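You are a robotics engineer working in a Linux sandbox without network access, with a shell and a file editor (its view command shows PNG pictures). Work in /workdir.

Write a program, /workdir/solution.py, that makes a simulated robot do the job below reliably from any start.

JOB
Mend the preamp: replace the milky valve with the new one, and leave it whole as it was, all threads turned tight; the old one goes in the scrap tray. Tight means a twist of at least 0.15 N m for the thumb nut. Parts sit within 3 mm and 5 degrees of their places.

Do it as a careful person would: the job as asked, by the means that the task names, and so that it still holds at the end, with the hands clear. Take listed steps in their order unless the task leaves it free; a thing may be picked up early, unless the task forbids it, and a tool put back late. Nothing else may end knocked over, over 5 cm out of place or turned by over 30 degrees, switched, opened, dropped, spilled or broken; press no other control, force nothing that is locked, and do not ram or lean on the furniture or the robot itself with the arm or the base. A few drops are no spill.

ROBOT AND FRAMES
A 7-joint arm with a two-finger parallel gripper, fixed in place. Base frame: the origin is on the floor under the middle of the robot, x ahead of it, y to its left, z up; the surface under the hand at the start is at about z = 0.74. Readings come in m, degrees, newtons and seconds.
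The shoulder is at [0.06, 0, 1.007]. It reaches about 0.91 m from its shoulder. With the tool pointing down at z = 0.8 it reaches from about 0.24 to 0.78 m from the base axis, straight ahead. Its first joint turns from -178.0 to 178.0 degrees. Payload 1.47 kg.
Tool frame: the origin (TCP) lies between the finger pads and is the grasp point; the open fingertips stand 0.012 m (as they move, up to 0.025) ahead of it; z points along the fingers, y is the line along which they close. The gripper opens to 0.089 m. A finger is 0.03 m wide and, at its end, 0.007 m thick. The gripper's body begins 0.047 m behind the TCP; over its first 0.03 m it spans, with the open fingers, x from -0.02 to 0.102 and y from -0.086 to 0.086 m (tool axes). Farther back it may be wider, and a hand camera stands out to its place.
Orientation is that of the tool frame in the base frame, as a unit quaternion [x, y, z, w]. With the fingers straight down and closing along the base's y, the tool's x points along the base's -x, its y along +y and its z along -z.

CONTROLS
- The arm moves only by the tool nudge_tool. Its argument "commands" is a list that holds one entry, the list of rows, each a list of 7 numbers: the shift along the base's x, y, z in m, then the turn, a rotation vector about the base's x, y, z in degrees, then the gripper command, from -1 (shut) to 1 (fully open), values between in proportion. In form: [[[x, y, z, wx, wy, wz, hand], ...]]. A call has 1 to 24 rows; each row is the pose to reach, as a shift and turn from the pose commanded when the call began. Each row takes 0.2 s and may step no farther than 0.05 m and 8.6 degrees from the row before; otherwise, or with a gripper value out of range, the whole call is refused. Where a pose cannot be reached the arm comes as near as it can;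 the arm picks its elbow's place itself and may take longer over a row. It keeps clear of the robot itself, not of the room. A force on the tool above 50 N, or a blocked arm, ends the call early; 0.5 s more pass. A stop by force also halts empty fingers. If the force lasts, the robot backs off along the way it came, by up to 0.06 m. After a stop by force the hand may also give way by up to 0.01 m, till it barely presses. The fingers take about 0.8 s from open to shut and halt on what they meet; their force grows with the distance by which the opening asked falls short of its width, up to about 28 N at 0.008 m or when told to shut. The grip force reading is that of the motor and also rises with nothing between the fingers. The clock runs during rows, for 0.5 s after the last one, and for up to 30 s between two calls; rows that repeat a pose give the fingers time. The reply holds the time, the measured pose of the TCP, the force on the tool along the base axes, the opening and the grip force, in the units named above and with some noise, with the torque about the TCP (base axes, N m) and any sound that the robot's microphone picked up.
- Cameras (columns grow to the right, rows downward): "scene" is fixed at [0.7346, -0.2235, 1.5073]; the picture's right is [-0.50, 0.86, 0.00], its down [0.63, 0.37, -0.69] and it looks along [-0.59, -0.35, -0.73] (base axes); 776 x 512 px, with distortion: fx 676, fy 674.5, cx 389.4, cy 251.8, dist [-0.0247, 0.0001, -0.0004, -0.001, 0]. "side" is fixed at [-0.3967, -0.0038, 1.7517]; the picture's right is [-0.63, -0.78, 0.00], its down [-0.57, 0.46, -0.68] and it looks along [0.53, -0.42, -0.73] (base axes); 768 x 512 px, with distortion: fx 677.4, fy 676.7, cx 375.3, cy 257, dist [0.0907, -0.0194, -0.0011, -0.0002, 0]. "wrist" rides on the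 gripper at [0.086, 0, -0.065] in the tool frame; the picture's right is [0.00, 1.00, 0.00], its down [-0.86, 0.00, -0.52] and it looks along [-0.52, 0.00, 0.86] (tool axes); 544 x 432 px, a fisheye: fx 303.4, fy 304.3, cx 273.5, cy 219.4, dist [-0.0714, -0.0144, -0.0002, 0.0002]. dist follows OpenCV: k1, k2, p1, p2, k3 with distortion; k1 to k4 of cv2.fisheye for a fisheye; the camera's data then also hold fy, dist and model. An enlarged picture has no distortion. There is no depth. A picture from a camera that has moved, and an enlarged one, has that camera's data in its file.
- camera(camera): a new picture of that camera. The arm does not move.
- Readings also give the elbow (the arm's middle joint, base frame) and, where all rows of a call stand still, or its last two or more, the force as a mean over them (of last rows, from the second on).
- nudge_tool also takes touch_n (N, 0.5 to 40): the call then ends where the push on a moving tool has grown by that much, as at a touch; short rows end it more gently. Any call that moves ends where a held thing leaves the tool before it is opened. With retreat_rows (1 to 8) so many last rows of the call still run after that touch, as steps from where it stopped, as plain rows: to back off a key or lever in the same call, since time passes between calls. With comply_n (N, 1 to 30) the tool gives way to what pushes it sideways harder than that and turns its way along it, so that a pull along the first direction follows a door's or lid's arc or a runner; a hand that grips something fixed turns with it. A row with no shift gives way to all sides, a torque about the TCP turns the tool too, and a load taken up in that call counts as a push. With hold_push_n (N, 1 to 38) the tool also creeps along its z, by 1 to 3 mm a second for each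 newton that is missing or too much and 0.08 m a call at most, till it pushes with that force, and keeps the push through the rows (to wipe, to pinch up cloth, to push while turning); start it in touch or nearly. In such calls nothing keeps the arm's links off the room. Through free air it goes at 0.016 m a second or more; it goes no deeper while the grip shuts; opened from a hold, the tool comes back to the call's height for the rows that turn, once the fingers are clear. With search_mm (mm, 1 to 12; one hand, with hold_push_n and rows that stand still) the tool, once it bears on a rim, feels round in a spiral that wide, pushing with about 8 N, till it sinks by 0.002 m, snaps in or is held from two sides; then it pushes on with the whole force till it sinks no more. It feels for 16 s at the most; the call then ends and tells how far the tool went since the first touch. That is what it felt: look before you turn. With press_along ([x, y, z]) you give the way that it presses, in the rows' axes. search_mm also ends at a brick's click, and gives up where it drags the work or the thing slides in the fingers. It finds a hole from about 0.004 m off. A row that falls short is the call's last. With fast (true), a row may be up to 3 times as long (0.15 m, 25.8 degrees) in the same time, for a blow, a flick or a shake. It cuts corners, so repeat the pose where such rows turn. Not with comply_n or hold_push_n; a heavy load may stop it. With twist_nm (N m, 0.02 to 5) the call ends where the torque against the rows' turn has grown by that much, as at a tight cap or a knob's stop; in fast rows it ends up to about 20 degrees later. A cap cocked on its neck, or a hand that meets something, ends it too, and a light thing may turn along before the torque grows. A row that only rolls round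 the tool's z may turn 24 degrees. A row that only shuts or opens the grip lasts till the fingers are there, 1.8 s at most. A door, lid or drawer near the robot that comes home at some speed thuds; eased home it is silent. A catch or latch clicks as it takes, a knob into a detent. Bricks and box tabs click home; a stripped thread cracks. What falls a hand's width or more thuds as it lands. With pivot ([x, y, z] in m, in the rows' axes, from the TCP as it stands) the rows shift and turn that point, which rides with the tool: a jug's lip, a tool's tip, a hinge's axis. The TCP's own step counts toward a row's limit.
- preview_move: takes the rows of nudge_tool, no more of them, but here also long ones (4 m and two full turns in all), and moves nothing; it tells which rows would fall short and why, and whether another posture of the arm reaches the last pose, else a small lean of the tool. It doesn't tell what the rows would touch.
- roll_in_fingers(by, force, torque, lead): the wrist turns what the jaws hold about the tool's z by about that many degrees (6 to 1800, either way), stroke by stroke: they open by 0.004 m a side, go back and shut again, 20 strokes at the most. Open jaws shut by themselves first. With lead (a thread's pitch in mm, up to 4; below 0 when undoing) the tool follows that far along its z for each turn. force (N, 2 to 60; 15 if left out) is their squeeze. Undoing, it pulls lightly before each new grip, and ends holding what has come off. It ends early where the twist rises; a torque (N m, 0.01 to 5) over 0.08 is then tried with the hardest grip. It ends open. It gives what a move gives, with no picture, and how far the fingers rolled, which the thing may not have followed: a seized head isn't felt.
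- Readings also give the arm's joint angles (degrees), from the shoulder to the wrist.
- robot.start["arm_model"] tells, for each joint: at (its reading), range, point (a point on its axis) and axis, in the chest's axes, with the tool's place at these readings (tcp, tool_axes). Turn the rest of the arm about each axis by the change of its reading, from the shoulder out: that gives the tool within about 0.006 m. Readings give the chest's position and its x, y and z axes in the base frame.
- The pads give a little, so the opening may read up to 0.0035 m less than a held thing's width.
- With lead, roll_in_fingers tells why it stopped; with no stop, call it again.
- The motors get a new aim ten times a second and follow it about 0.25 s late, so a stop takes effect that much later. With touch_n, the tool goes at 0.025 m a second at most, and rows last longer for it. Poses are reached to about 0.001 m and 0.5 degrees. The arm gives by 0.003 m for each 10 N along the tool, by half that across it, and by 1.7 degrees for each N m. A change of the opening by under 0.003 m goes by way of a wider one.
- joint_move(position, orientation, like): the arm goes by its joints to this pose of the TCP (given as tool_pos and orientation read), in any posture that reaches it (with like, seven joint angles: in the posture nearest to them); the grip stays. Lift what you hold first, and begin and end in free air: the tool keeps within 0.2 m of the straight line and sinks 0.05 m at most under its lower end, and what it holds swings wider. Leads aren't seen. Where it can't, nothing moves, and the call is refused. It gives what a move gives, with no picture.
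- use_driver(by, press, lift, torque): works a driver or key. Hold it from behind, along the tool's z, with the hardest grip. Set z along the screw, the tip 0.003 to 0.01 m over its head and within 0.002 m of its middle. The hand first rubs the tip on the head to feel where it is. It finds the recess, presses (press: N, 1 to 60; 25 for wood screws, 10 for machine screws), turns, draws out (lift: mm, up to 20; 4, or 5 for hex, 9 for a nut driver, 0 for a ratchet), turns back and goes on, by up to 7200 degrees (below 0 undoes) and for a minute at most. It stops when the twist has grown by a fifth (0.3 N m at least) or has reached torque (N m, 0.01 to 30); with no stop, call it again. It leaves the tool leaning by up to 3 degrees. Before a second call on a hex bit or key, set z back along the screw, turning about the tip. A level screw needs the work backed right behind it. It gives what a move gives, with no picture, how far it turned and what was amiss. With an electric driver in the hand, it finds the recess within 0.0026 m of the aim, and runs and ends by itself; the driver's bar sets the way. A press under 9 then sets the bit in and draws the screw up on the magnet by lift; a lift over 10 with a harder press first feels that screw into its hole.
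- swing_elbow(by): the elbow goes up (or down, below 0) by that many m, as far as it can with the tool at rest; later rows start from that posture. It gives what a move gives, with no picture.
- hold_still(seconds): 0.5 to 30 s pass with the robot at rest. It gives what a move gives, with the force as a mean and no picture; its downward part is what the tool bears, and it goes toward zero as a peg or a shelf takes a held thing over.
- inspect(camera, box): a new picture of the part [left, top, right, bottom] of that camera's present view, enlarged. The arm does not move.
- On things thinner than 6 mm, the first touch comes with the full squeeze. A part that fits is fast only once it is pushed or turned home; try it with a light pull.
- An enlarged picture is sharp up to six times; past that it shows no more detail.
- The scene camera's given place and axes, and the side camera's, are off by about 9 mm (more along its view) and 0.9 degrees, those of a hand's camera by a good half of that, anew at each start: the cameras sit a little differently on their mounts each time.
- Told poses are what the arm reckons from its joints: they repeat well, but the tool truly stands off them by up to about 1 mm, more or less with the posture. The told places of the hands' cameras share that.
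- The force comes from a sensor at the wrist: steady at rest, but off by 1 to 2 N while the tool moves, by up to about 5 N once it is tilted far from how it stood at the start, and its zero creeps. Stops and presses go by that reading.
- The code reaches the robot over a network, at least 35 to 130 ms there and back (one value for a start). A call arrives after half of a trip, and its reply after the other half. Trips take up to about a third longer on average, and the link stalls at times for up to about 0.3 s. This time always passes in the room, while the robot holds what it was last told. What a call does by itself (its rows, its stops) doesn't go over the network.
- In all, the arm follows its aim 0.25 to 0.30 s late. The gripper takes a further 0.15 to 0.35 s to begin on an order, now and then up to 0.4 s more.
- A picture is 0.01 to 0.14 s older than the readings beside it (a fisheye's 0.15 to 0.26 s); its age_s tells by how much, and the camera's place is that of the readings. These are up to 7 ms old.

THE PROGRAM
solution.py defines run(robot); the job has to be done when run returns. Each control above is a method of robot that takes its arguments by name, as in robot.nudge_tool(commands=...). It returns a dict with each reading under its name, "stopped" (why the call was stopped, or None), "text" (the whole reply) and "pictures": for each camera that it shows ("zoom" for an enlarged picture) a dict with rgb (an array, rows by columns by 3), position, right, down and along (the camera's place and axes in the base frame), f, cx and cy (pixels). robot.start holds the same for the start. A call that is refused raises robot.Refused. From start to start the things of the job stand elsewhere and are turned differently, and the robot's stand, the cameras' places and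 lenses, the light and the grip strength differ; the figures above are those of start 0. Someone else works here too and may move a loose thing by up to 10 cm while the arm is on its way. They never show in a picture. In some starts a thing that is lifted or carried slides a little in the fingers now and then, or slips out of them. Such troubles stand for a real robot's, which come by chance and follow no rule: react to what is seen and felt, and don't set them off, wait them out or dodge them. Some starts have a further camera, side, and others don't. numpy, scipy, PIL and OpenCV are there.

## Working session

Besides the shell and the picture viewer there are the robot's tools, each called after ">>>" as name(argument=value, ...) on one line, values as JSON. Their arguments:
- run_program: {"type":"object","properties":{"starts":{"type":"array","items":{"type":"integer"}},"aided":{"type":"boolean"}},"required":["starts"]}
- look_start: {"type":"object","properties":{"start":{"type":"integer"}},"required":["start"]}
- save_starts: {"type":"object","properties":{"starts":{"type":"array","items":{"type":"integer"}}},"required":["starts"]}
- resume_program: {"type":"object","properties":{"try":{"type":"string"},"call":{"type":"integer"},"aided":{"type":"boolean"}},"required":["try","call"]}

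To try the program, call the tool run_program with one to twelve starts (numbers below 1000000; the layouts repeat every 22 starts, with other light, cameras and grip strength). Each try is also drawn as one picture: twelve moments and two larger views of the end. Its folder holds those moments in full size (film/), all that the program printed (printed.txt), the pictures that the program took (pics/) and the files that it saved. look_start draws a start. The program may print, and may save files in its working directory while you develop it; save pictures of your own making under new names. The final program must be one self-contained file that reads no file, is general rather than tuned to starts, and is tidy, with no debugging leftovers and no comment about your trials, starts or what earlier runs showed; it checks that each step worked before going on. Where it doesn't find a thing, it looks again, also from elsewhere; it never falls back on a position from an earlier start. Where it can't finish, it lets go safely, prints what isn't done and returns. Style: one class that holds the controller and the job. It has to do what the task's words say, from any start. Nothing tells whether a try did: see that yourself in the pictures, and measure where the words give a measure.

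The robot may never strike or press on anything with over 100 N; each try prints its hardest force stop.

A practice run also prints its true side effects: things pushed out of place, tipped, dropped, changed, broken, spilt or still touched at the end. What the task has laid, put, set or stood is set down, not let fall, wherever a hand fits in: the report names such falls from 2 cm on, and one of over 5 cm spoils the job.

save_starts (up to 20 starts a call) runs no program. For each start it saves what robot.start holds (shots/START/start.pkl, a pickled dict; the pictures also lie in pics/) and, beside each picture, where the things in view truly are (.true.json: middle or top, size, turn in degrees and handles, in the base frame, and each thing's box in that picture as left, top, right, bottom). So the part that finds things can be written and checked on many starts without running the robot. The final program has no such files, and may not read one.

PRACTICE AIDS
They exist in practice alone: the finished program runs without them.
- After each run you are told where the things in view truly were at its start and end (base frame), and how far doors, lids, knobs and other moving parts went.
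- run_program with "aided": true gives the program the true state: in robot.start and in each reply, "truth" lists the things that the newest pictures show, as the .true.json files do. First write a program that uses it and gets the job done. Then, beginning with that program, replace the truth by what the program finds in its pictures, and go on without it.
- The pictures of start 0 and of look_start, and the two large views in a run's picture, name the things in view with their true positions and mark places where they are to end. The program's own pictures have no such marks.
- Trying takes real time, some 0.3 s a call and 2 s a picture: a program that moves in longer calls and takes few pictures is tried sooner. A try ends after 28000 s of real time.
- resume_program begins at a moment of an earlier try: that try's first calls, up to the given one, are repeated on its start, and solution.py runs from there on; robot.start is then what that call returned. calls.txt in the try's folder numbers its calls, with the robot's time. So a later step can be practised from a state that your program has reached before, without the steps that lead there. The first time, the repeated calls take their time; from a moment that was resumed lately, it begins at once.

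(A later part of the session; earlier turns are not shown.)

View /tmp/a.png

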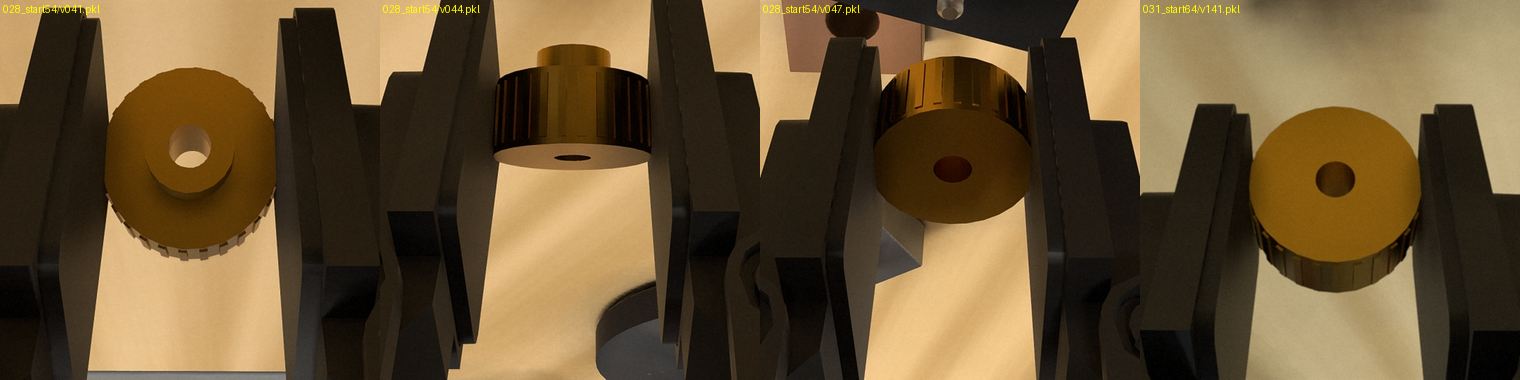

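```bash
cd /workdir && ls && wc -l src/*.py && cat mk.sh && cat src/a_head.py
```

```text
__pycache__
d
mk.sh
pics
runs
shots
solution.py
src
src_bak_1530
src_bak_1715
src_bak_1810
start0
w
   328 src/a2_map.py
   508 src/a_head.py
   909 src/b_class.py
    17 src/x_hand.py
     5 src/x_nut.py
    28 src/x_tight.py
    41 src/y_drop.py
   116 src/z_dev.py
  1952 total
#!/bin/bash
cd /workdir; cat src/a_head.py src/a2_map.py src/b_class.py > solution.py
for f in "$@"; do cat src/$f.py >> solution.py; done
python -m py_compile solution.py && (python -m pyflakes solution.py 2>/dev/null | head; wc -l solution.py)
"""Mend the preamp: swap the milky valve for the new one and close everything up again.

Lengths are in m and angles in degrees. A pose is a pair (position, rotation matrix).
The preamp's frame lies on the floor under the middle of its guard: x runs along the
guard, y from the preamp's front to its back.
"""
import functools
import itertools

import cv2
import numpy as np
from scipy import ndimage, optimize
from scipy.spatial.transform import Rotation

# The robot.
SHOULDER = np.array([0.06, 0.0, 1.007])
FULL_OPENING = 0.089
FINGERTIP, PAD = 0.0247, 0.0127     # ahead of the TCP, with the fingers nearly shut
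# A finger's sections: where each begins and ends, back from the tip, and how thick it is there.
FINGER = (((0, 0.016), (0.008, 0.008)), ((0.016, 0.04), (0.015, 0.016)), ((0.04, 0.082), (0.018, 0.054)))
WRIST_REACH = 0.638         # from the shoulder to the wrist joint
ROLL_LIMIT = 163.0          # of the last joint
GIVE = 0.0002               # of the hand to the side, for each N
CRUISE = 1.16               # a height of the TCP that clears everything on the bench
FINGERS_DOWN = np.diag([-1.0, 1.0, -1.0])
UP = np.array([0.0, 0.0, 1.0])

# The parts.
NUTS = ('left nut', 'right nut')
BENCH = 0.74
CHASSIS_TOP = BENCH + 0.046
SOCKET_TOP = BENCH + 0.059
GUARD_TOP = BENCH + 0.144
STUD_TOP = BENCH + 0.154
STUD_X, SOCKET_X = 0.068, 0.026
GUARD_HALF, GUARD_HEIGHT = (0.08, 0.026), 0.049
NUT_RADIUS, NUT_HEIGHT, THREAD_PITCH = 0.0121, 0.016, 0.0008
HEAD_HEIGHT, COLLAR_RADIUS = 0.011, 0.0055
VALVE_RADIUS, VALVE_LENGTH = 0.0146, 0.085
BASE_RADIUS, BASE_SPAN = 0.0156, (0.013, 0.032)     # the valve's base, from the spigot's tip
STRIPE_RADIUS, STRIPE_SPAN = 0.0159, (0.017, 0.028)
LYING = 91.5                # the lean of a valve that lies on its side
PROPPED = (25, 48, 70, 112, 135, 155)       # leans at which a fallen valve is looked for
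TRAY_HALF, TRAY_HEIGHT, TRAY_FLOOR = (0.0425, 0.0625), 0.028, 0.004
TIGHT, WELL_TIGHT = 0.15, 0.24      # N m: what is asked, and what is aimed for

# The work.
NUT_GRIP, VALVE_GRIP = 0.0115, 0.069    # the TCP over a nut's top, and over a valve's tip
STROKE = 324.0              # of the wrist on a thread
LEAD = THREAD_PITCH * STROKE / 360
MOST_SETBACKS = 14
HOVER = 0.06                # from where a part is looked at before it is gripped
# Where the hand camera surveys the bench from, in the preamp's frame: x, y, heading and pitch.
SURVEY = ((-0.3, -0.08, 0, 0), (-0.05, -0.08, 0, 0), (0.2, -0.08, 0, 0),
          (0.3, 0.12, 270, 20), (0.05, 0.15, 270, 20), (-0.2, 0.15, 270, 20),
          (-0.1, -0.08, 180, 0), (0.2, -0.1, 180, 0), (0.42, -0.1, 180, 0))

# The map of the bench: its cell size and its extent in the preamp's frame.
CELL = 0.004
MAP_LOW, MAP_HIGH = np.array([-0.48, -0.36]), np.array([0.48, 0.36])
LEVELS = BENCH + 0.006 + 0.008 * np.arange(36)

# Channel weights that make an outline a rising edge, going from the part outward.
DARK = np.array([1.0, 1.0, 1.0]) / 3
BRASS = np.array([-0.5, -0.5, 1.0])
MILKY = np.array([0.4, 0.4, -1.1])
TEAL = np.array([1.0, -0.5, -0.5])
RED = np.array([-0.4, 1.0, 0.0])


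def require(condition, setback):
    """A setback ends the present attempt at a step."""
    if not condition:
        raise RuntimeError(setback)


def turn(axis, angle):
    """Rotation matrix about 'x', 'y' or 'z'."""
    c, s = np.cos(np.radians(angle)), np.sin(np.radians(angle))
    rows = {'x': [[1, 0, 0], [0, c, -s], [0, s, c]],
            'y': [[c, 0, s], [0, 1, 0], [-s, 0, c]],
            'z': [[c, -s, 0], [s, c, 0], [0, 0, 1]]}
    return np.array(rows[axis])


def wrap(angle):
    return (angle + 180) % 360 - 180


def bearing(vector):
    return np.degrees(np.arctan2(vector[1], vector[0]))


def unit(vector):
    return vector / (np.linalg.norm(vector, axis=-1, keepdims=True) + 1e-12)


def ramp(value, zero, one):
    return np.clip((value - zero) / (one - zero), 0, 1)


def tool_down(heading, pitch=0.0):
    """The fingers down and the hand camera looking along heading; a pitch raises the camera."""
    return turn('z', heading) @ turn('y', pitch) @ FINGERS_DOWN


def heading_of(rotation):
    return bearing(rotation[:, 1]) - 90


def compose(outer, inner):
    return outer[0] + outer[1] @ inner[0], outer[1] @ inner[1]


def invert(pose):
    return -pose[1].T @ pose[0], pose[1].T


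def raised(pose, height):
    return pose[0] + height * UP, pose[1]


def turned(pose, angle):
    """A pose turned about its own z."""
    return pose[0], pose[1] @ turn('z', angle)


def leaning(rotation, angle):
    """The rotation after the smallest turn that leaves its z so far from upright."""
    axis = unit(np.cross(rotation[:, 2], UP))
    return Rotation.from_rotvec(axis * (lean(rotation) - angle), degrees=True).as_matrix() @ rotation


def lean(rotation):
    """How far the z of a rotation is from upright."""
    return np.degrees(np.arccos(np.clip(rotation[2, 2], -1, 1)))


def tilt_of(tool):
    """How far the fingers of a tool pose are from pointing straight down."""
    return lean(tool[1] @ FINGERS_DOWN)


def arm_posture(positions, rotations):
    """With the elbow up: the wrist's distance from the shoulder, and the angles of the last three joints."""
    along = rotations[..., 2]
    flange = positions - 0.247 * along - SHOULDER
    offset = unit(flange * [1, 1, 0])
    for _ in range(5):
        wrist = flange - 0.076 * offset
        distance, outward = np.linalg.norm(wrist, axis=-1), unit(wrist * [1, 1, 0])
        slope = np.arcsin(wrist[..., 2] / distance) - 0.2225 - np.arccos(
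            np.clip((distance ** 2 + 0.351 ** 2 - 0.298 ** 2) / (2 * 0.351 * distance), -1, 1))
        forearm = np.cos(slope)[..., None] * outward + np.sin(slope)[..., None] * UP
        cosine = (forearm * along).sum(-1)
        offset = unit(forearm - cosine[..., None] * along)
    swivel = np.arccos(np.clip((unit(np.cross(forearm, along)) * np.cross(UP, outward)).sum(-1), -1, 1))
    roll = np.arctan2(-(offset * rotations[..., 1]).sum(-1), (offset * rotations[..., 0]).sum(-1))
    return distance, *np.degrees([swivel, np.arccos(np.clip(cosine, -1, 1)), roll])


def roll_for(tool):
    return arm_posture(*tool)[3]


def reachable(positions, rotations):
    """Whether the arm takes these poses with its wrist well away from its limits."""
    distance, swivel, bend, roll = arm_posture(positions, rotations)
    return (distance < WRIST_REACH) & (distance > 0.125) & (swivel < 70) & (bend > 14) & (np.abs(roll) < ROLL_LIMIT)


def within_reach(pose):
    """The pose, drawn toward the shoulder as far as the arm's length asks for."""
    position, rotation = pose
    inward = unit((SHOULDER - position) * [1, 1, 0])
    for _ in range(4):
        position = position + inward * max(0.0, arm_posture(position, rotation)[0] - WRIST_REACH)
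    return position, rotation


def straight_way(start, goal, pace):
    """The poses after start on the straight way to a goal, so far apart."""
    shift, spin = goal[0] - start[0], Rotation.from_matrix(goal[1] @ start[1].T).as_rotvec()
    count = int(max(np.linalg.norm(shift) / pace, np.degrees(np.linalg.norm(spin)) / 7.6)) + 1
    return [within_reach((start[0] + share * shift, Rotation.from_rotvec(share * spin).as_matrix() @ start[1]))
            for share in np.arange(1, count + 1) / count]


def box_points(low, high, spacing):
    """Points on the faces of a box."""
    ticks = [np.linspace(a, b, max(2, int(np.ceil((b - a) / spacing)) + 1)) for a, b in zip(low, high)]
    points = np.array(list(itertools.product(*ticks)))
    return points[(np.isclose(points, low) | np.isclose(points, high)).any(1)]


def finger_sections(opening):
    """Points on each section of the two fingers, in the tool frame."""
    tip = FINGERTIP - 0.0127 * ramp(opening, 0.04, FULL_OPENING) ** 2
    sections = []
    for (ends, thickness), side in itertools.product(FINGER, (-1, 1)):
        x, y, back = box_points((-0.015, 0, ends[0]), (0.015, thickness[1], ends[1]), 0.01).T
        y = y * np.interp(back, ends, thickness) / thickness[1]
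        sections.append(np.stack([x, side * (opening / 2 + y), tip - back], 1))
    return sections


@functools.lru_cache(maxsize=8)
def hand_points(opening):
    """Points on the fingers, the hand, its camera and the wrist, in the tool frame."""
    return np.vstack([*finger_sections(opening),
                      box_points((-0.022, -0.07, -0.077), (0.022, 0.07, -0.047), 0.016),
                      box_points((-0.04, -0.06, -0.1), (0.04, 0.06, -0.077), 0.024),
                      box_points((0.04, -0.022, -0.12), (0.104, 0.022, -0.047), 0.016),
                      box_points((-0.06, -0.06, -0.29), (0.06, 0.06, -0.1), 0.032)])


def project(view, points, mount=None):
    """Pixels of base-frame points; mount is a further shift and turn of the camera."""
    local = (np.asarray(points) - view['position']) @ view['axes']
    if mount is not None:
        local = (local - mount[:3]) @ Rotation.from_rotvec(mount[3:]).as_matrix()
    x, y, z = local[..., 0], local[..., 1], local[..., 2]
    k = view.get('dist', np.zeros(4))
    if view.get('model') == 'fisheye':
        radius = np.hypot(x, y) + 1e-12
        angle = np.arctan2(radius, z)
        scale = np.where(angle < 1.2, angle * np.polyval([*k[3::-1], 1], angle ** 2), 9) / radius
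    else:
        z = np.maximum(z, 1e-6)
        scale = np.polyval([k[1], k[0], 1], np.minimum((x * x + y * y) / (z * z), 1)) / z
    return np.stack([view['cx'] + view['f'] * x * scale,
                     view['cy'] + view.get('fy', view['f']) * y * scale], -1)


def sample(image, pixels):
    """Image values at an array of pixels; NaN outside the image."""
    grid = np.clip(pixels.reshape(-1, pixels.shape[-2], 2), -9, 9999).astype(np.float32)
    values = cv2.remap(image, grid, None, cv2.INTER_LINEAR, borderValue=(np.nan,) * 4)
    return values.reshape(pixels.shape[:-1] + image.shape[2:])


def colour_maps(rgb, bench=None):
    """Soft maps of the materials in a picture, judged against the colour of the bench.

    Returns the maps and the bench's two log colour ratios, which are found unless given.
    """
    logs = np.log(cv2.GaussianBlur(rgb.astype(np.float32), (0, 0), 0.9) + 4)
    red, blue, light = logs[..., 0] - logs[..., 1], logs[..., 2] - logs[..., 1], logs.mean(2)
    bright = light >= np.percentile(light, 50)
    if bench is None:
        woody = bright & (red > 0.05) & (red < -0.85 * blue) & (blue < -0.2) & (blue > -0.9)
        bench = np.median([red[woody], blue[woody]], 1) if woody.any() else np.array([0.2, -0.4])
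    red, blue = red - float(bench[0]), blue - float(bench[1])
    tint = ramp(np.abs(red + 0.4 * blue), 0.085, 0.05) * ramp(blue, 0.15, 0.08) * ramp(blue, -0.32, -0.22)
    lit = bright & (tint > 0.5)
    light = light - float(np.median(light[lit] if lit.any() else light[bright]))
    teal = ramp(red, -0.19, -0.25) * ramp(light, -2.2, -1.7) * ramp(blue, 0.55, 0.45)
    glare = ramp(light, 0.05, 0.2) * ramp(blue, 0.2, 0.1) * ramp(red, 0.0, -0.06) * (1 - tint)
    maps = {'wood': tint * ramp(light, -1.0, -0.7),
            'brass': np.maximum(ramp(blue, -0.25, -0.45) * ramp(red, 0.45, 0.3), glare),
            'red': ramp(red, 0.35, 0.55),
            'teal': teal,
            'dark': ramp(light, -0.6, -1.1) * ramp(red, 0.3, 0.15) * ramp(blue, -0.35, -0.2) * (1 - teal),
            'white': ramp(blue, 0.12, 0.2) * ramp(light, -0.75, -0.4) * ramp(np.abs(red + 0.12), 0.12, 0.08),
            'light': light}
    return maps, bench


def told_pose(picture):
    return np.array(picture['position']), np.stack([picture['right'], picture['down'], picture['along']], 1)


def make_view(picture, mount, bench, screens=()):
    """A picture with its camera's true pose and its material maps; clouds of points screen parts of it."""
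    view = dict(picture, told=told_pose(picture))
    view['position'], view['axes'] = compose(view['told'], mount)
    maps, view['bench'] = colour_maps(picture['rgb'], bench)
    gains = np.exp([view['bench'][0], 0, view['bench'][1]]).astype(np.float32)
    maps['balanced'] = cv2.GaussianBlur(picture['rgb'].astype(np.float32), (0, 0), 0.7) / gains
    hidden = np.zeros(picture['rgb'].shape[:2], np.uint8)
    if picture.get('model') == 'fisheye':
        hidden = 1 - cv2.circle(hidden, (int(picture['cx']), int(picture['cy'])), int(0.88 * picture['f']), 1, -1)
    for cloud in screens:
        cv2.fillConvexPoly(hidden, cv2.convexHull(project(view, cloud).astype(np.int32)), 1)
    for name, image in maps.items():
        image[hidden > 0] = np.nan
        view[name] = image
    return view


def plane(centre, yaw, low, high, cell, z):
    """A level grid of base-frame points; columns run along the turned x, rows along y."""
    x, y = np.meshgrid(np.arange(low[0], high[0] + 1e-9, cell), np.arange(low[1], high[1] + 1e-9, cell))
    return np.dstack([x, y, 0 * x]) @ turn('z', yaw).T + [centre[0], centre[1], z]


def seen(views, material, points):
    """For each view, how much the points look like a material; NaN where they are not in sight."""
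    return np.stack([sample(view[material], project(view, points)) for view in views])


def agreed(values, share):
    """The value that lies a share of the way up among the views that see a point."""
    count = np.isfinite(values).sum(0)
    rank = (share * np.maximum(count - 1, 0) + 0.5).astype(int)
    return np.nan_to_num(np.take_along_axis(np.sort(values, 0), rank[None], 0)[0])


def patch(cell, yaw, half, centre=(0, 0), rounding=0.0, rim=0.0):
    """An averaging kernel over a turned, rounded rectangle, or over a rim of that width round it."""
    reach = int(np.hypot(abs(centre[0]) + half[0], abs(centre[1]) + half[1]) / cell + rim / cell) + 2
    local = plane((0, 0), -yaw, [-reach * cell] * 2, [reach * cell] * 2, cell, 0)[..., :2]
    beyond = np.abs(local - centre) - half + rounding
    distance = np.linalg.norm(np.maximum(beyond, 0), axis=2) + np.minimum(beyond.max(2), 0) - rounding
    kernel = ramp(distance, rim + cell / 2, rim - cell / 2)
    if rim:
        kernel = kernel - ramp(distance, cell / 2, -cell / 2)
    return (kernel / kernel.sum()).astype(np.float32)


def average(image, kernel):
    return cv2.filter2D(image.astype(np.float32), -1, kernel, borderType=cv2.BORDER_CONSTANT)


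def peaks(score, count, apart):
    """The rows and columns of the highest peaks of a score map, some cells apart."""
    score = score.astype(np.float32)
    found = []
    for _ in range(count):
        row, column = np.unravel_index(np.argmax(score), score.shape)
        found.append((row, column))
        cv2.circle(score, (int(column), int(row)), int(apart), -9.0, -1)
    return found


def arc(centre, radius, weights, count=16, span=(0, 360)):
    """Outline points of a level circle, a row each: point, tangent, outward way, channel weights."""
    angles = np.radians(span[0] + (span[1] - span[0]) * (np.arange(count) + 0.5) / count)
    outward = np.stack([np.cos(angles), np.sin(angles), 0 * angles], 1)
    return np.hstack([centre + radius * outward, np.cross(UP, outward), outward, np.tile(weights, (count, 1))])


def rectangle(centre, half, weights, counts):
    """Outline points of a level rectangle, with so many on each side along x and along y."""
    rows = []
    for along, side in itertools.product((0, 1), (-1, 1)):
        tangent, outward = np.eye(3)[along], side * np.eye(3)[1 - along]
        for share in (np.arange(counts[along]) + 0.5) / counts[along] * 1.8 - 0.9:
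            point = centre + share * half[along] * tangent + half[1 - along] * outward
            rows.append([*point, *tangent, *outward, *weights])
    return np.array(rows)


def aside(eye, radius):
    """How far round an upright cylinder a camera at eye sees to either side."""
    return np.degrees(np.arccos(min(1.0, radius / (np.hypot(*eye[:2]) + 1e-9))))


def flanks(eye, radius, heights, weights):
    """Outline points at some heights on the two sides of an upright cylinder, for a camera at eye."""
    ways = [turn('z', bearing(eye) + side * aside(eye, radius))[:, 0] for side in (-1, 1)]
    return np.array([[*(radius * way + height * UP), *UP, *way, *weights] for way in ways for height in heights])


def placed(outline, position, rotation):
    """An outline moved from its part's frame into the base frame."""
    vectors = outline[:, :9].reshape(-1, 3) @ rotation.T
    return np.hstack([vectors.reshape(-1, 9) + [*position, *[0] * 6], outline[:, 9:]])


def nut_outline(eye, bore, weights):
    """A nut's outline for a camera at eye, with its bore if asked. Its origin is the middle of its top face."""
    def rim(radius, height, facing, half=70):
        middle = bearing(-eye * steep * facing)
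        points = arc(height * UP, radius, weights, 16, (middle - half, middle + half))
        points[:, 8] = facing
        return points

    steep = unit(eye + HEAD_HEIGHT / 2 * UP)[2]
    top, bottom = rim(NUT_RADIUS, 0, 1), rim(NUT_RADIUS, -HEAD_HEIGHT, -1)
    parts = [top if steep > 0 else bottom]
    if abs(steep) < 0.68:
        parts = [top, bottom[:4], bottom[-4:], flanks(eye, NUT_RADIUS, np.linspace(-0.002, -0.009, 5), weights)]
    if abs(steep) < 0.45:
        parts.append(rim(COLLAR_RADIUS, -NUT_HEIGHT, -1, 45))
    elif bore:
        parts.append(arc((steep < 0) * -NUT_HEIGHT * UP, 0.0026, DARK, 24))
    return np.vstack(parts)


def guard_outline(slots):
    """The guard's top plate, whose middle is its origin: its rim and, if asked, its slots."""
    return np.vstack([rectangle(np.zeros(3), np.subtract(GUARD_HALF, 0.0002), DARK, (16, 6))]
                     + slots * [rectangle(np.array([x, 0, 0]), (0.0019, 0.0169), DARK, (1, 2))
                                for x in np.linspace(-0.045, 0.045, 10)])


def chassis_outline(eye):
    """Those upper edges of the chassis that stand out against the bench, in the preamp's frame."""
    outline = rectangle(np.array([0, 0.02375, CHASSIS_TOP - 0.003]), (0.094, 0.05905), TEAL, (24, 16))
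    outline = outline[((eye - outline[:, :3]) * outline[:, 6:9]).sum(1) < -0.004]
    for low, high in (((-0.083, -0.029, GUARD_TOP - GUARD_HEIGHT), (0.083, 0.029, GUARD_TOP + NUT_HEIGHT)),
                      ((-0.077, 0.04, CHASSIS_TOP), (-0.013, 0.078, CHASSIS_TOP + 0.049)),
                      ((0.035, 0.047, CHASSIS_TOP), (0.065, 0.078, CHASSIS_TOP + 0.043))):
        crossings = (np.array([low, high]) - eye)[:, None] / (outline[:, :3] - eye)
        outline = outline[crossings.min(0).max(1) > crossings.max(0).min(1)]
    return outline


def tray_outline(eye):
    """The tray against the bench: its foot on the near sides, its wider rim on the others."""
    foot = rectangle(np.zeros(3), np.subtract(TRAY_HALF, 0.0025), RED, (10, 14))
    rim = rectangle(TRAY_HEIGHT * UP, np.subtract(TRAY_HALF, 0.0007), RED, (10, 14))
    return np.where(((eye - foot[:, :3]) * foot[:, 6:9]).sum(1, keepdims=True) > 0.02, foot, rim)


def socket_outline(eye, holes):
    """A socket's top face, which is its origin: its far rim and, if asked, its eight pin holes."""
    away = bearing(-eye)
    pins = [arc(turn('z', angle) @ [0.00873, 0, 0], 0.0014, DARK, 6) for angle in np.arange(22.5, 360, 45)]
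    return np.vstack([arc(np.zeros(3), 0.018, -DARK, 24, (away - 80, away + 80))] + holes * pins)


def valve_outline(eye, glass):
    """A valve's outline for a camera at eye, with its glass if that has channel weights.

    Its origin is the spigot's tip, and its z points to the dome.
    """
    above = eye[2] > BASE_SPAN[0]
    middle, half = (bearing(eye), min(aside(eye, BASE_RADIUS) - 5, 65)) if above else (bearing(-eye), 65)
    rim = arc(BASE_SPAN[0] * UP, BASE_RADIUS - 0.0003, DARK, 20, (middle - half, middle + half))
    rim[:, 6:9] = (0.2 if above else -0.2) * rim[:, 6:9] - UP
    parts = [rim, flanks(eye, STRIPE_RADIUS, np.linspace(0.015, 0.03, 8), DARK)]
    if glass is not None:
        centre = (VALVE_LENGTH - VALVE_RADIUS) * UP
        sight = unit(eye - centre)
        across = unit(np.cross(UP, sight))
        frame = np.stack([np.cross(sight, across), -across, sight], 1)
        parts += [placed(arc(np.zeros(3), VALVE_RADIUS, glass, 20, (-80, 80)), centre, frame),
                  flanks(eye, VALVE_RADIUS, np.linspace(0.04 if glass is DARK else 0.057, 0.07, 6), glass)]
    return np.vstack(parts)


def find_edges(view, outline, reach, mount):
    """Looks across each outline point for its edge: pixels, normals in m a pixel, and weights."""
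    points = outline[:, :3]
    pixels, ahead, outside = (project(view, points + 1e-4 * step, mount)
                              for step in (0, outline[:, 3:6], outline[:, 6:9]))
    normals = unit((ahead - pixels)[:, ::-1] * [1, -1])
    normals *= np.sign((normals * (outside - pixels)).sum(1))[:, None]
    scale = view['f'] / np.linalg.norm(points - view['position'], axis=1)
    half = int(np.ceil(max(2.0, reach * np.median(scale)) * 2))
    steps = 0.5 * np.arange(-half - 1, half + 2)
    colours = sample(view['balanced'], pixels[:, None] + steps[:, None] * normals[:, None])
    profile = (colours * outline[:, None, 9:]).sum(2)
    slope, steps = np.nan_to_num(profile[:, 2:] - profile[:, :-2]), steps[1:-1]
    rows = np.arange(len(points))
    best = np.argmax(slope * np.exp(-0.5 * (steps / steps[-1]) ** 2), 1)
    inside = (best > 0) & (best < len(steps) - 1)
    for _ in range(3):
        best = np.clip(best, 1, len(steps) - 2)
        before, here, after = (slope[rows, best + k] for k in (-1, 0, 1))
        offset = steps[best] + 0.25 * np.clip((before - after) / np.minimum(before - 2 * here + after, -1e-6), -2, 2)
        best = best + np.argmax([before, here, after], 0) - 1
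    weights = inside * ramp(here, 0.8, 3.0)
    weights[np.isnan(profile[:, half + 1])] = np.nan
    return pixels + offset[:, None] * normals, normals / scale[:, None], weights


def fit_outline(views, outline, pose, spread, reaches, calibrate=False):
    """Fits a part's outline to the edges in some views.

    spread gives the expected errors of the pose: shifts along and turns about the part's axes.
    Returns the pose, the share of the outline that lies on edges and, if asked, the camera's mount.
    """
    scales = np.array([*spread[:3], *np.radians(spread[3:])] + calibrate * ([0.01] * 3 + [0.015] * 3))

    def unpack(state):
        change = state * scales
        rotation = pose[1] @ Rotation.from_rotvec(change[3:6]).as_matrix()
        return pose[0] + pose[1] @ change[:3], rotation, change[6:] if calibrate else None

    def misses(state):
        position, rotation, mount = unpack(state)
        return np.concatenate([
            ((project(view, shape[:, :3] @ rotation.T + position, mount) - pixels) * normals).sum(1)
            for view, shape, pixels, normals, _ in matches])

    state = np.zeros(len(scales))
    for reach in reaches:
        position, rotation, mount = unpack(state)
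        shapes = [(view, outline((view['position'] - position) @ rotation)) for view in views]
        matches = [(view, shape, *find_edges(view, placed(shape, position, rotation), reach, mount))
                   for view, shape in shapes if len(shape)]
        if not matches:
            return pose, 0.0, mount
        weights = np.concatenate([match[4] for match in matches])
        noise = max(reach / 4, 0.0002)
        for _ in range(3):
            miss = misses(state)
            slopes = np.stack([(misses(state + step) - miss) / 1e-3 for step in 1e-3 * np.eye(len(state))], 1)
            trust = np.nan_to_num(weights) / (noise ** 2 + miss ** 2) / 4
            state = state - np.linalg.solve(slopes.T @ (slopes * trust[:, None]) + np.eye(len(state)),
                                            slopes.T @ (trust * miss) + state)
    in_sight = np.isfinite(weights)
    on_edge = np.nan_to_num(weights) * (np.abs(misses(state)) < 0.7 * reaches[-1])
    position, rotation, mount = unpack(state)
    return (position, rotation), on_edge.sum() / max(in_sight.sum(), len(weights) / 3), mount
```

```bash
cd /workdir && cat src/a2_map.py
```

```text
def cylinder_points(radius, low, high, spacing, centre=(0, 0)):
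    """Points on an upright cylinder and its two ends."""
    points = box_points((-radius, -radius, low), (radius, radius, high), spacing)
    points[:, :2] *= (np.abs(points[:, :2]).max(1) / (np.hypot(*points[:, :2].T) + 1e-9))[:, None]
    return points + [*centre, 0]


@functools.lru_cache(maxsize=None)
def part_points(name, spacing):
    """Points on a part, in its own frame."""
    if name in NUTS:
        return np.vstack([cylinder_points(NUT_RADIUS, -HEAD_HEIGHT, 0, spacing),
                          cylinder_points(COLLAR_RADIUS, -NUT_HEIGHT, -HEAD_HEIGHT, spacing)])
    if name == 'guard':
        return box_points((*np.negative(GUARD_HALF), -GUARD_HEIGHT), (*GUARD_HALF, 0), spacing)
    if name == 'tray':
        points = box_points((*np.negative(TRAY_HALF), 0), (*TRAY_HALF, TRAY_HEIGHT), spacing)
        return points[(np.abs(points[:, :2]) > np.subtract(TRAY_HALF, 0.004)).any(1)]
    if name == 'preamp':
        return np.vstack([box_points((-0.094, -0.035, BENCH), (0.094, 0.083, CHASSIS_TOP), spacing),
                          box_points((0.054, -0.053, BENCH), (0.074, -0.035, BENCH + 0.034), spacing),
                          box_points((-0.074, 0.043, CHASSIS_TOP), (-0.016, 0.075, BENCH + 0.092), spacing),
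                          cylinder_points(0.0125, CHASSIS_TOP, BENCH + 0.086, spacing, (0.05, 0.0625)),
                          *[cylinder_points(radius, CHASSIS_TOP, top, spacing, (side * x, 0)) for side in (-1, 1)
                            for radius, top, x in ((0.004, STUD_TOP, STUD_X), (0.018, SOCKET_TOP, SOCKET_X))]])
    return np.vstack([cylinder_points(0.01, 0, BASE_SPAN[0], spacing),
                      cylinder_points(BASE_RADIUS, BASE_SPAN[0], VALVE_LENGTH - 0.008, spacing),
                      cylinder_points(0.009, VALVE_LENGTH - 0.008, VALVE_LENGTH, spacing)])


def moved(pose, points):
    return np.asarray(points) @ pose[1].T + pose[0]


def apart(name, pose, other):
    """How far two poses put any point of a part from each other."""
    points = part_points(name, 0.02)
    return np.linalg.norm(moved(pose, points) - moved(other, points), axis=1).max()


def scan(views, frame):
    """What the views agree on at each cell and level of the map that lies in a frame."""
    layers = []
    for z in LEVELS:
        points = plane(frame[0], bearing(frame[1][:, 0]), MAP_LOW, MAP_HIGH, CELL, z)
        pixels = [project(view, points) for view in views]
        values = {material: np.stack([sample(view[material], place) for view, place in zip(views, pixels)])
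                  for material in ('wood', 'dark', 'white', 'brass', 'red', 'teal')}
        layer = {material: agreed(value, 0.25) for material, value in values.items()}
        layer['views'] = np.isfinite(values['wood']).sum(0)
        layer['solid'] = (values['wood'] > 0.7).sum(0) <= layer['views'] // 6
        layer['clear'] = (values['wood'] + values['red'] + values['teal'] > 0.7).sum(0) > layer['views'] // 6
        layer['wood'] = agreed(values['wood'], 0.5)
        layers.append(layer)
    return {key: np.array([layer[key] for layer in layers]) for key in layers[0]}


def relief(volume, known):
    """The height of what stands on each cell, leaving out the known cells and what lies before the bench.

    A thing counts as far up as it is unbroken; round a thin dark neck, a wider head counts too.
    """
    solid = volume['solid'] & ~known
    solid &= (np.cumsum(~volume['solid'][0], 0) > 0) | volume['solid'][0].all(0)
    standing = np.cumprod(ndimage.binary_dilation(solid, np.ones((1, 3, 3)), mask=np.roll(solid, 1, 0)), 0) > 0
    feet = ndimage.label(standing[1])[0]
    areas = np.bincount(feet.ravel())[feet] * CELL ** 2
    dark = solid & (volume['dark'] > 0.6) & (volume['views'] >= 2)
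    necks = dark[6:9].all(0) & (areas < 0.006) & (feet > 0)
    heads = dark & ndimage.binary_dilation(necks, ndimage.iterate_structure(np.ones((3, 3)), 11))
    return np.where(standing | heads, LEVELS[:, None, None] + 0.004, BENCH).max(0)


def template(name, lying=False):
    """How a part shows in a scan: groups of (material, points inside it), and points just outside."""
    def ring(radius, *heights):
        return np.array([turn('z', angle) @ [radius, 0, z] for z in heights for angle in range(0, 360, 60)])

    if name in NUTS:
        return [('brass', ring(0.007, -0.004, -0.01))], np.vstack([ring(0.022, -0.008), ring(0.005, 0.024)])
    if name in ('guard', 'tray'):
        material, half, z = ('dark', GUARD_HALF, -0.004) if name == 'guard' else ('red', TRAY_HALF, 0.014)
        inner, outer = (rectangle(z * UP, np.add(half, gap), DARK, (6, 4))[:, :3] for gap in (-0.007, 0.009))
        return [(material, inner)], outer
    glass = 'dark' if name == 'new valve' else 'white'
    groups = [(glass, ring(0.003, 0.056 if glass == 'dark' else 0.066)), (glass, ring(0.005, 0.074))]
    if lying or glass == 'dark':
        groups.insert(0, ('dark', ring(0.007, 0.022)))
    return groups, np.vstack([ring(0.026, 0.022, 0.05, 0.074), ring(0.004, -0.012, 0.102)])


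def resting_rotations(name, step):
    """The ways in which a part can rest on a level surface, at yaws so far apart."""
    yaws = [turn('z', yaw) for yaw in range(0, 360, step)]
    if name in ('guard', 'tray'):
        return yaws[:len(yaws) // 2]
    lying = [yaw @ turn('y', 90 if name in NUTS else LYING) for yaw in yaws]
    return [np.eye(3)] + lying + [turn('y', 180)] * (name in NUTS)


def candidates(volume, name, support, count):
    """The best matches of a part that rests at some height: (score, pose in the map's frame)."""
    def mean(material, points):
        points = points[points[:, 2] > support]
        levels = np.abs(points[:, 2:] - LEVELS).argmin(1)
        shifts = -np.round(points[:, 1::-1] / CELL).astype(int)
        return np.mean([np.roll(volume[material][level], shift, (0, 1)) for level, shift in zip(levels, shifts)], 0)

    def match(pose):
        groups, outside = template(name, lean(pose[1]) > 10)
        inside = np.prod([mean(material, moved(pose, points)) for material, points in groups], 0) ** (1 / len(groups))
        outside = moved(pose, outside)
        return inside * (1 - mean(groups[-1][0], outside)) ** 2 * (0.4 + 0.6 * mean('clear', outside))

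    rotations = [np.eye(3)] if name in NUTS else resting_rotations(name, 10)
    propped = [turn('z', yaw) @ turn('y', angle) for yaw in range(0, 360, 15) for angle in PROPPED if 'valve' in name]
    poses = [resting_pose(name, rotation, support * UP) for rotation in rotations + propped]
    scores = np.array([match(pose) for pose in poses])
    scores[len(rotations):] *= 0.75
    found = []
    for row, column in peaks(scores.max(0), count, 0.02 / CELL):
        position, rotation = poses[scores[:, row, column].argmax()]
        position = position + [*(MAP_LOW + CELL * np.array([column, row])), 0]
        found.append((scores[:, row, column].max(), (position, rotation)))
    return found


def cells(frame, points):
    """The rows and columns of the map in a frame at which base-frame points lie."""
    local = np.clip(moved(invert(frame), points)[..., :2], MAP_LOW, MAP_HIGH)
    index = np.round((local - MAP_LOW) / CELL).astype(int)
    return index[..., 1], index[..., 0]


def match_preamp(views, centre, reach):
    """The best match of the preamp near a point, by its teal chassis, dark middle and brass nuts."""
    cell = 0.006

    def layer(material, z):
        return agreed(seen(views, material, plane(centre, 0, [-reach] * 2, [reach] * 2, cell, z)), 0.5)

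    teal, dark, brass = layer('teal', CHASSIS_TOP), layer('dark', GUARD_TOP), layer('brass', GUARD_TOP + NUT_HEIGHT)
    best = 0.0, None
    for yaw in range(0, 360, 6):
        nuts = [average(brass, patch(cell, yaw, (0.016, 0.016), (side * STUD_X, 0), 0.016)) for side in (-1, 1)]
        score = ((np.minimum(*nuts) + 0.02) * (average(teal, patch(cell, yaw, (0.095, 0.06), (0, 0.024))) + 0.02)
                 * (average(dark, patch(cell, yaw, (0.05, 0.022))) + 0.02))
        row, column = peaks(score, 1, 1)[0]
        if score[row, column] > best[0]:
            position = np.array([*(centre[:2] + cell * np.array([column, row]) - reach), 0])
            best = score[row, column], (position, turn('z', yaw))
    return best


def brass_middle(view, point):
    """The pixel in the middle of the brass that shows near a point; None unless all of that is in sight."""
    for reach in (0.03, 0.022, 0.022):
        points = plane(point, 0, [-reach] * 2, [reach] * 2, 0.002, point[2])
        brass = seen([view], 'brass', points)[0] * (np.linalg.norm(points - point, axis=2) < reach)
        if np.nansum(brass) < 40:
            return None
        point = np.nansum(points * brass[..., None], (0, 1)) / np.nansum(brass)
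    return project(view, point) if np.isnan(brass).mean() < 0.15 else None


def fit_nuts(views, preamp):
    """The preamp's pose and the change of the camera's mount that put both nuts where the views show them."""
    def unpack(state):
        return compose(preamp, (0.01 * state[:3] * [1, 1, 0], turn('z', 3 * state[2]))), 0.012 * state[3:]

    def misses(state):
        pose, mount = unpack(state)
        return np.concatenate([state] + [(project(view, moved(pose, head), mount) - pixel) / 2
                                         for view, head, pixel in sightings if pixel is not None])

    heads = [[side * STUD_X, 0, GUARD_TOP + NUT_HEIGHT - HEAD_HEIGHT / 2] for side in (-1, 1)]
    sightings = [(view, head, brass_middle(view, moved(preamp, head))) for view in views for head in heads]
    return unpack(optimize.least_squares(misses, np.zeros(9), loss='soft_l1').x)


def part_outline(name, eye, details):
    """A part's outline in its own frame; without details, only edges that have no close neighbours."""
    if 'nut' in name:
        return nut_outline(eye, details, -DARK if name == 'glaring nut' else BRASS)
    if name == 'guard':
        return guard_outline(details)
    if name == 'tray':
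        return tray_outline(eye)
    if name == 'socket':
        return socket_outline(eye, details)
    return valve_outline(eye, {'new valve': DARK, 'old valve': MILKY, 'held valve': None}[name])


def fit_part(views, name, pose, frame, spread, reaches):
    """Fits a part that may have shifted along and turned about the axes of a frame: its pose and quality."""
    inner, fits = compose(invert(frame), pose), []
    for shape in [name] + ['glaring nut'] * (name in NUTS):
        fitted = frame
        for details, stage in ((False, reaches[:-2]), (True, reaches[-2:])):
            fitted, quality, _ = fit_outline(
                views, lambda eye: placed(part_outline(shape, moved(invert(inner), eye), details), *inner),
                fitted, spread, stage)
        fits.append((compose(fitted, inner), quality))
        if quality > 0.8:
            break
    return max(fits, key=lambda fit: fit[1])


def round_valve(view, image, pose, radius, span, angles):
    """An image's values round a valve, at some angles from its x: the median over a span of heights."""
    points = [[turn('z', angle) @ [radius, 0, z] for angle in angles] for z in np.linspace(*span, 8)]
    return np.median(sample(image, project(view, moved(pose, points))), 0)


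def with_stripe(views, pose):
    """A valve's pose turned so that its x points to the white stripe; None if that isn't in sight."""
    angles, ridges = np.arange(360), []
    for view in views:
        light = round_valve(view, view['light'], pose, STRIPE_RADIUS, STRIPE_SPAN, angles)
        ridge = (np.mean([np.roll(light, step) for step in range(-5, 6)], 0)
                 - np.maximum(np.roll(light, 14), np.roll(light, -14)))
        facing = bearing(moved(invert(pose), view['position']))
        ridges.append(np.nan_to_num(ridge) * (np.abs(wrap(angles - facing)) < 66))
    ridge = np.max(ridges, 0)
    return turned(pose, ridge.argmax()) if ridge.max() > 0.25 else None


def stripe_angle(view, pose):
    """The angle from a valve's x to its stripe, seen aslant, by the stripe's nearer edge; None if not seen."""
    facing = bearing(moved(invert(pose), view['position']))
    angles = facing - np.sign(facing) * np.arange(20, 80, 0.25)
    light = np.nan_to_num(round_valve(view, view['balanced'].mean(2), pose, 0.0167, STRIPE_SPAN, angles))
    floor, peak = np.median(light[:40]), light[:200].max()
    if peak < 1.5 * floor + 5:
        return None
    return angles[np.argmax(light > (floor + peak) / 2)] - np.sign(facing) * 6.8


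def stripe_error(view, seat):
    """The angle from the socket's red mark to the stripe of the valve in it, seen head-on; None if not seen."""
    angles, offsets = np.arange(-40, 40.1, 0.5), []
    for weights, radius, span in ((DARK, STRIPE_RADIUS, STRIPE_SPAN), ((1, -1, 0), 0.0183, (0.003, 0.011))):
        profile = round_valve(view, view['balanced'] @ np.float32(weights), seat, radius, span, angles)
        profile = np.nan_to_num(profile - np.nanmedian(profile))
        if profile.max() < 8:
            return None
        offsets.append(radius * np.average(angles, weights=np.clip(profile / profile.max() - 0.4, 0, 0.3)))
    return (offsets[0] - offsets[1]) / STRIPE_RADIUS


def lying_grasp(pose, along, half, pitch, side=0):
    """A grasp over a lying part, so far along it; the hand leans toward its top unless half is 180."""
    rotation = Rotation.from_rotvec(side * pose[1][:, 2], degrees=True).as_matrix()
    rotation = rotation @ tool_down(bearing(pose[1][:, 2]) + half, pitch)
    corner = rotation @ [-0.015 * np.sign(pitch), 0, FINGERTIP]
    return moved(pose, along * UP) - 0.012 * UP - corner, rotation


def nut_grasps(pose):
    """Grasps of a nut's head, with it in the middle of the pads or near their corners."""
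    head, lying = moved(pose, -HEAD_HEIGHT / 2 * UP), 45 < lean(pose[1]) < 135
    headings = bearing(pose[1][:, 2]) + np.array([0, 180]) if lying else range(0, 360, 10)
    depth = NUT_GRIP + HEAD_HEIGHT / 2
    for heading, pitch in itertools.product(headings, (0, -20, 20, 50, 60)):
        rotation = tool_down(heading, pitch)
        for x, z in itertools.product((0, -0.007, 0.007, -0.012), (depth, depth + 0.0025, depth + 0.0047)):
            yield abs(x) / 0.01 + (z - depth) / 0.005, (head - rotation @ [x, 0, z], rotation)


def grasps(name, pose):
    """The tool poses in which a resting part can be gripped, each after a cost for a poorer hold."""
    if name in NUTS:
        return list(nut_grasps(pose))
    if name == 'guard':
        return [(abs(x) / 0.03 + z / 0.01, compose(pose, (np.array([x, 0, z]), tool_down(half))))
                for x in (0, -0.02, 0.02, -0.04, 0.04) for z in (0.004, 0.012) for half in (0, 180)]
    if lean(pose[1]) < 10:
        return [(0, (moved(pose, VALVE_GRIP * UP), tool_down(bearing(pose[1][:, 0]) + heading, pitch)))
                for heading in range(0, 360, 4) for pitch in (0, -10, 10, -20, 20, -30, 30)]
    return [(abs(along - 0.05) / 0.04 + abs(side) / 30, lying_grasp(pose, along, half, pitch, side))
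            for along in (0.052, 0.044, 0.06, 0.036, 0.068, 0.028, 0.02) for half in (0, 180)
            for pitch in range(-20, 61, 10) for side in (0, -15, 15)]


def least_lean(name, in_hand):
    """The least lean at which a held part can be set down so that it settles, with the hand off the bench."""
    leans, spare = ((0, 10, 20, 90, 100, 110, 180), -0.002) if name in NUTS else ((0, LYING), 0.01)
    rotation, hand = FINGERS_DOWN @ in_hand[1], moved(invert(in_hand), hand_points(width_of(name) + 0.02))
    for angle in leans:
        upward = leaning(rotation, angle)[2]
        height = (hand @ upward).min() - (part_points(name, 0.004) @ upward).min()
        if name == 'guard' or abs(lean(rotation) - angle) < 61 and height > spare:
            return angle
    return leans[-1]


def suits_righting(name, grasp, pose):
    """The merit of a grasp of a fallen part: the nearer to upright it can then be set down, the better."""
    in_hand = compose(invert(grasp), pose)
    angle = lean(pose[1]) > 10 and least_lean(name, in_hand)
    if angle > lean(pose[1]) - 10:
        return 0
    return (lean(pose[1]) - angle) / 20 - abs(lean(FINGERS_DOWN @ in_hand[1]) - angle) ** 2 / 3000


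def on_tray_floor(tray, rotation):
    """A valve of that rotation in the tray's frame, placed so that it lies in the middle once it has swung flat."""
    depth = (part_points('old valve', 0.004) @ rotation.T)[:, 2].min()
    return compose(tray, ((TRAY_FLOOR - depth) * UP - unit(rotation[:, 2] * [1, 1, 0]) * VALVE_LENGTH / 2, rotation))


def middle_of(name, pose=(0 * UP, np.eye(3))):
    """The middle of a part that is in some pose."""
    heights = part_points(name, 0.02)[:, 2]
    return moved(pose, (heights.min() + heights.max()) / 2 * UP)


def resting_pose(name, rotation, point):
    """The pose in which a part of that rotation rests with its middle over a point of a level surface."""
    lowest = (part_points(name, 0.004) @ rotation[2]).min()
    return point - [*(rotation @ middle_of(name))[:2], lowest], rotation


def width_of(name):
    """A part's width between the fingers."""
    return 2 * (NUT_RADIUS if name in NUTS else GUARD_HALF[1] if name == 'guard' else VALVE_RADIUS)
```

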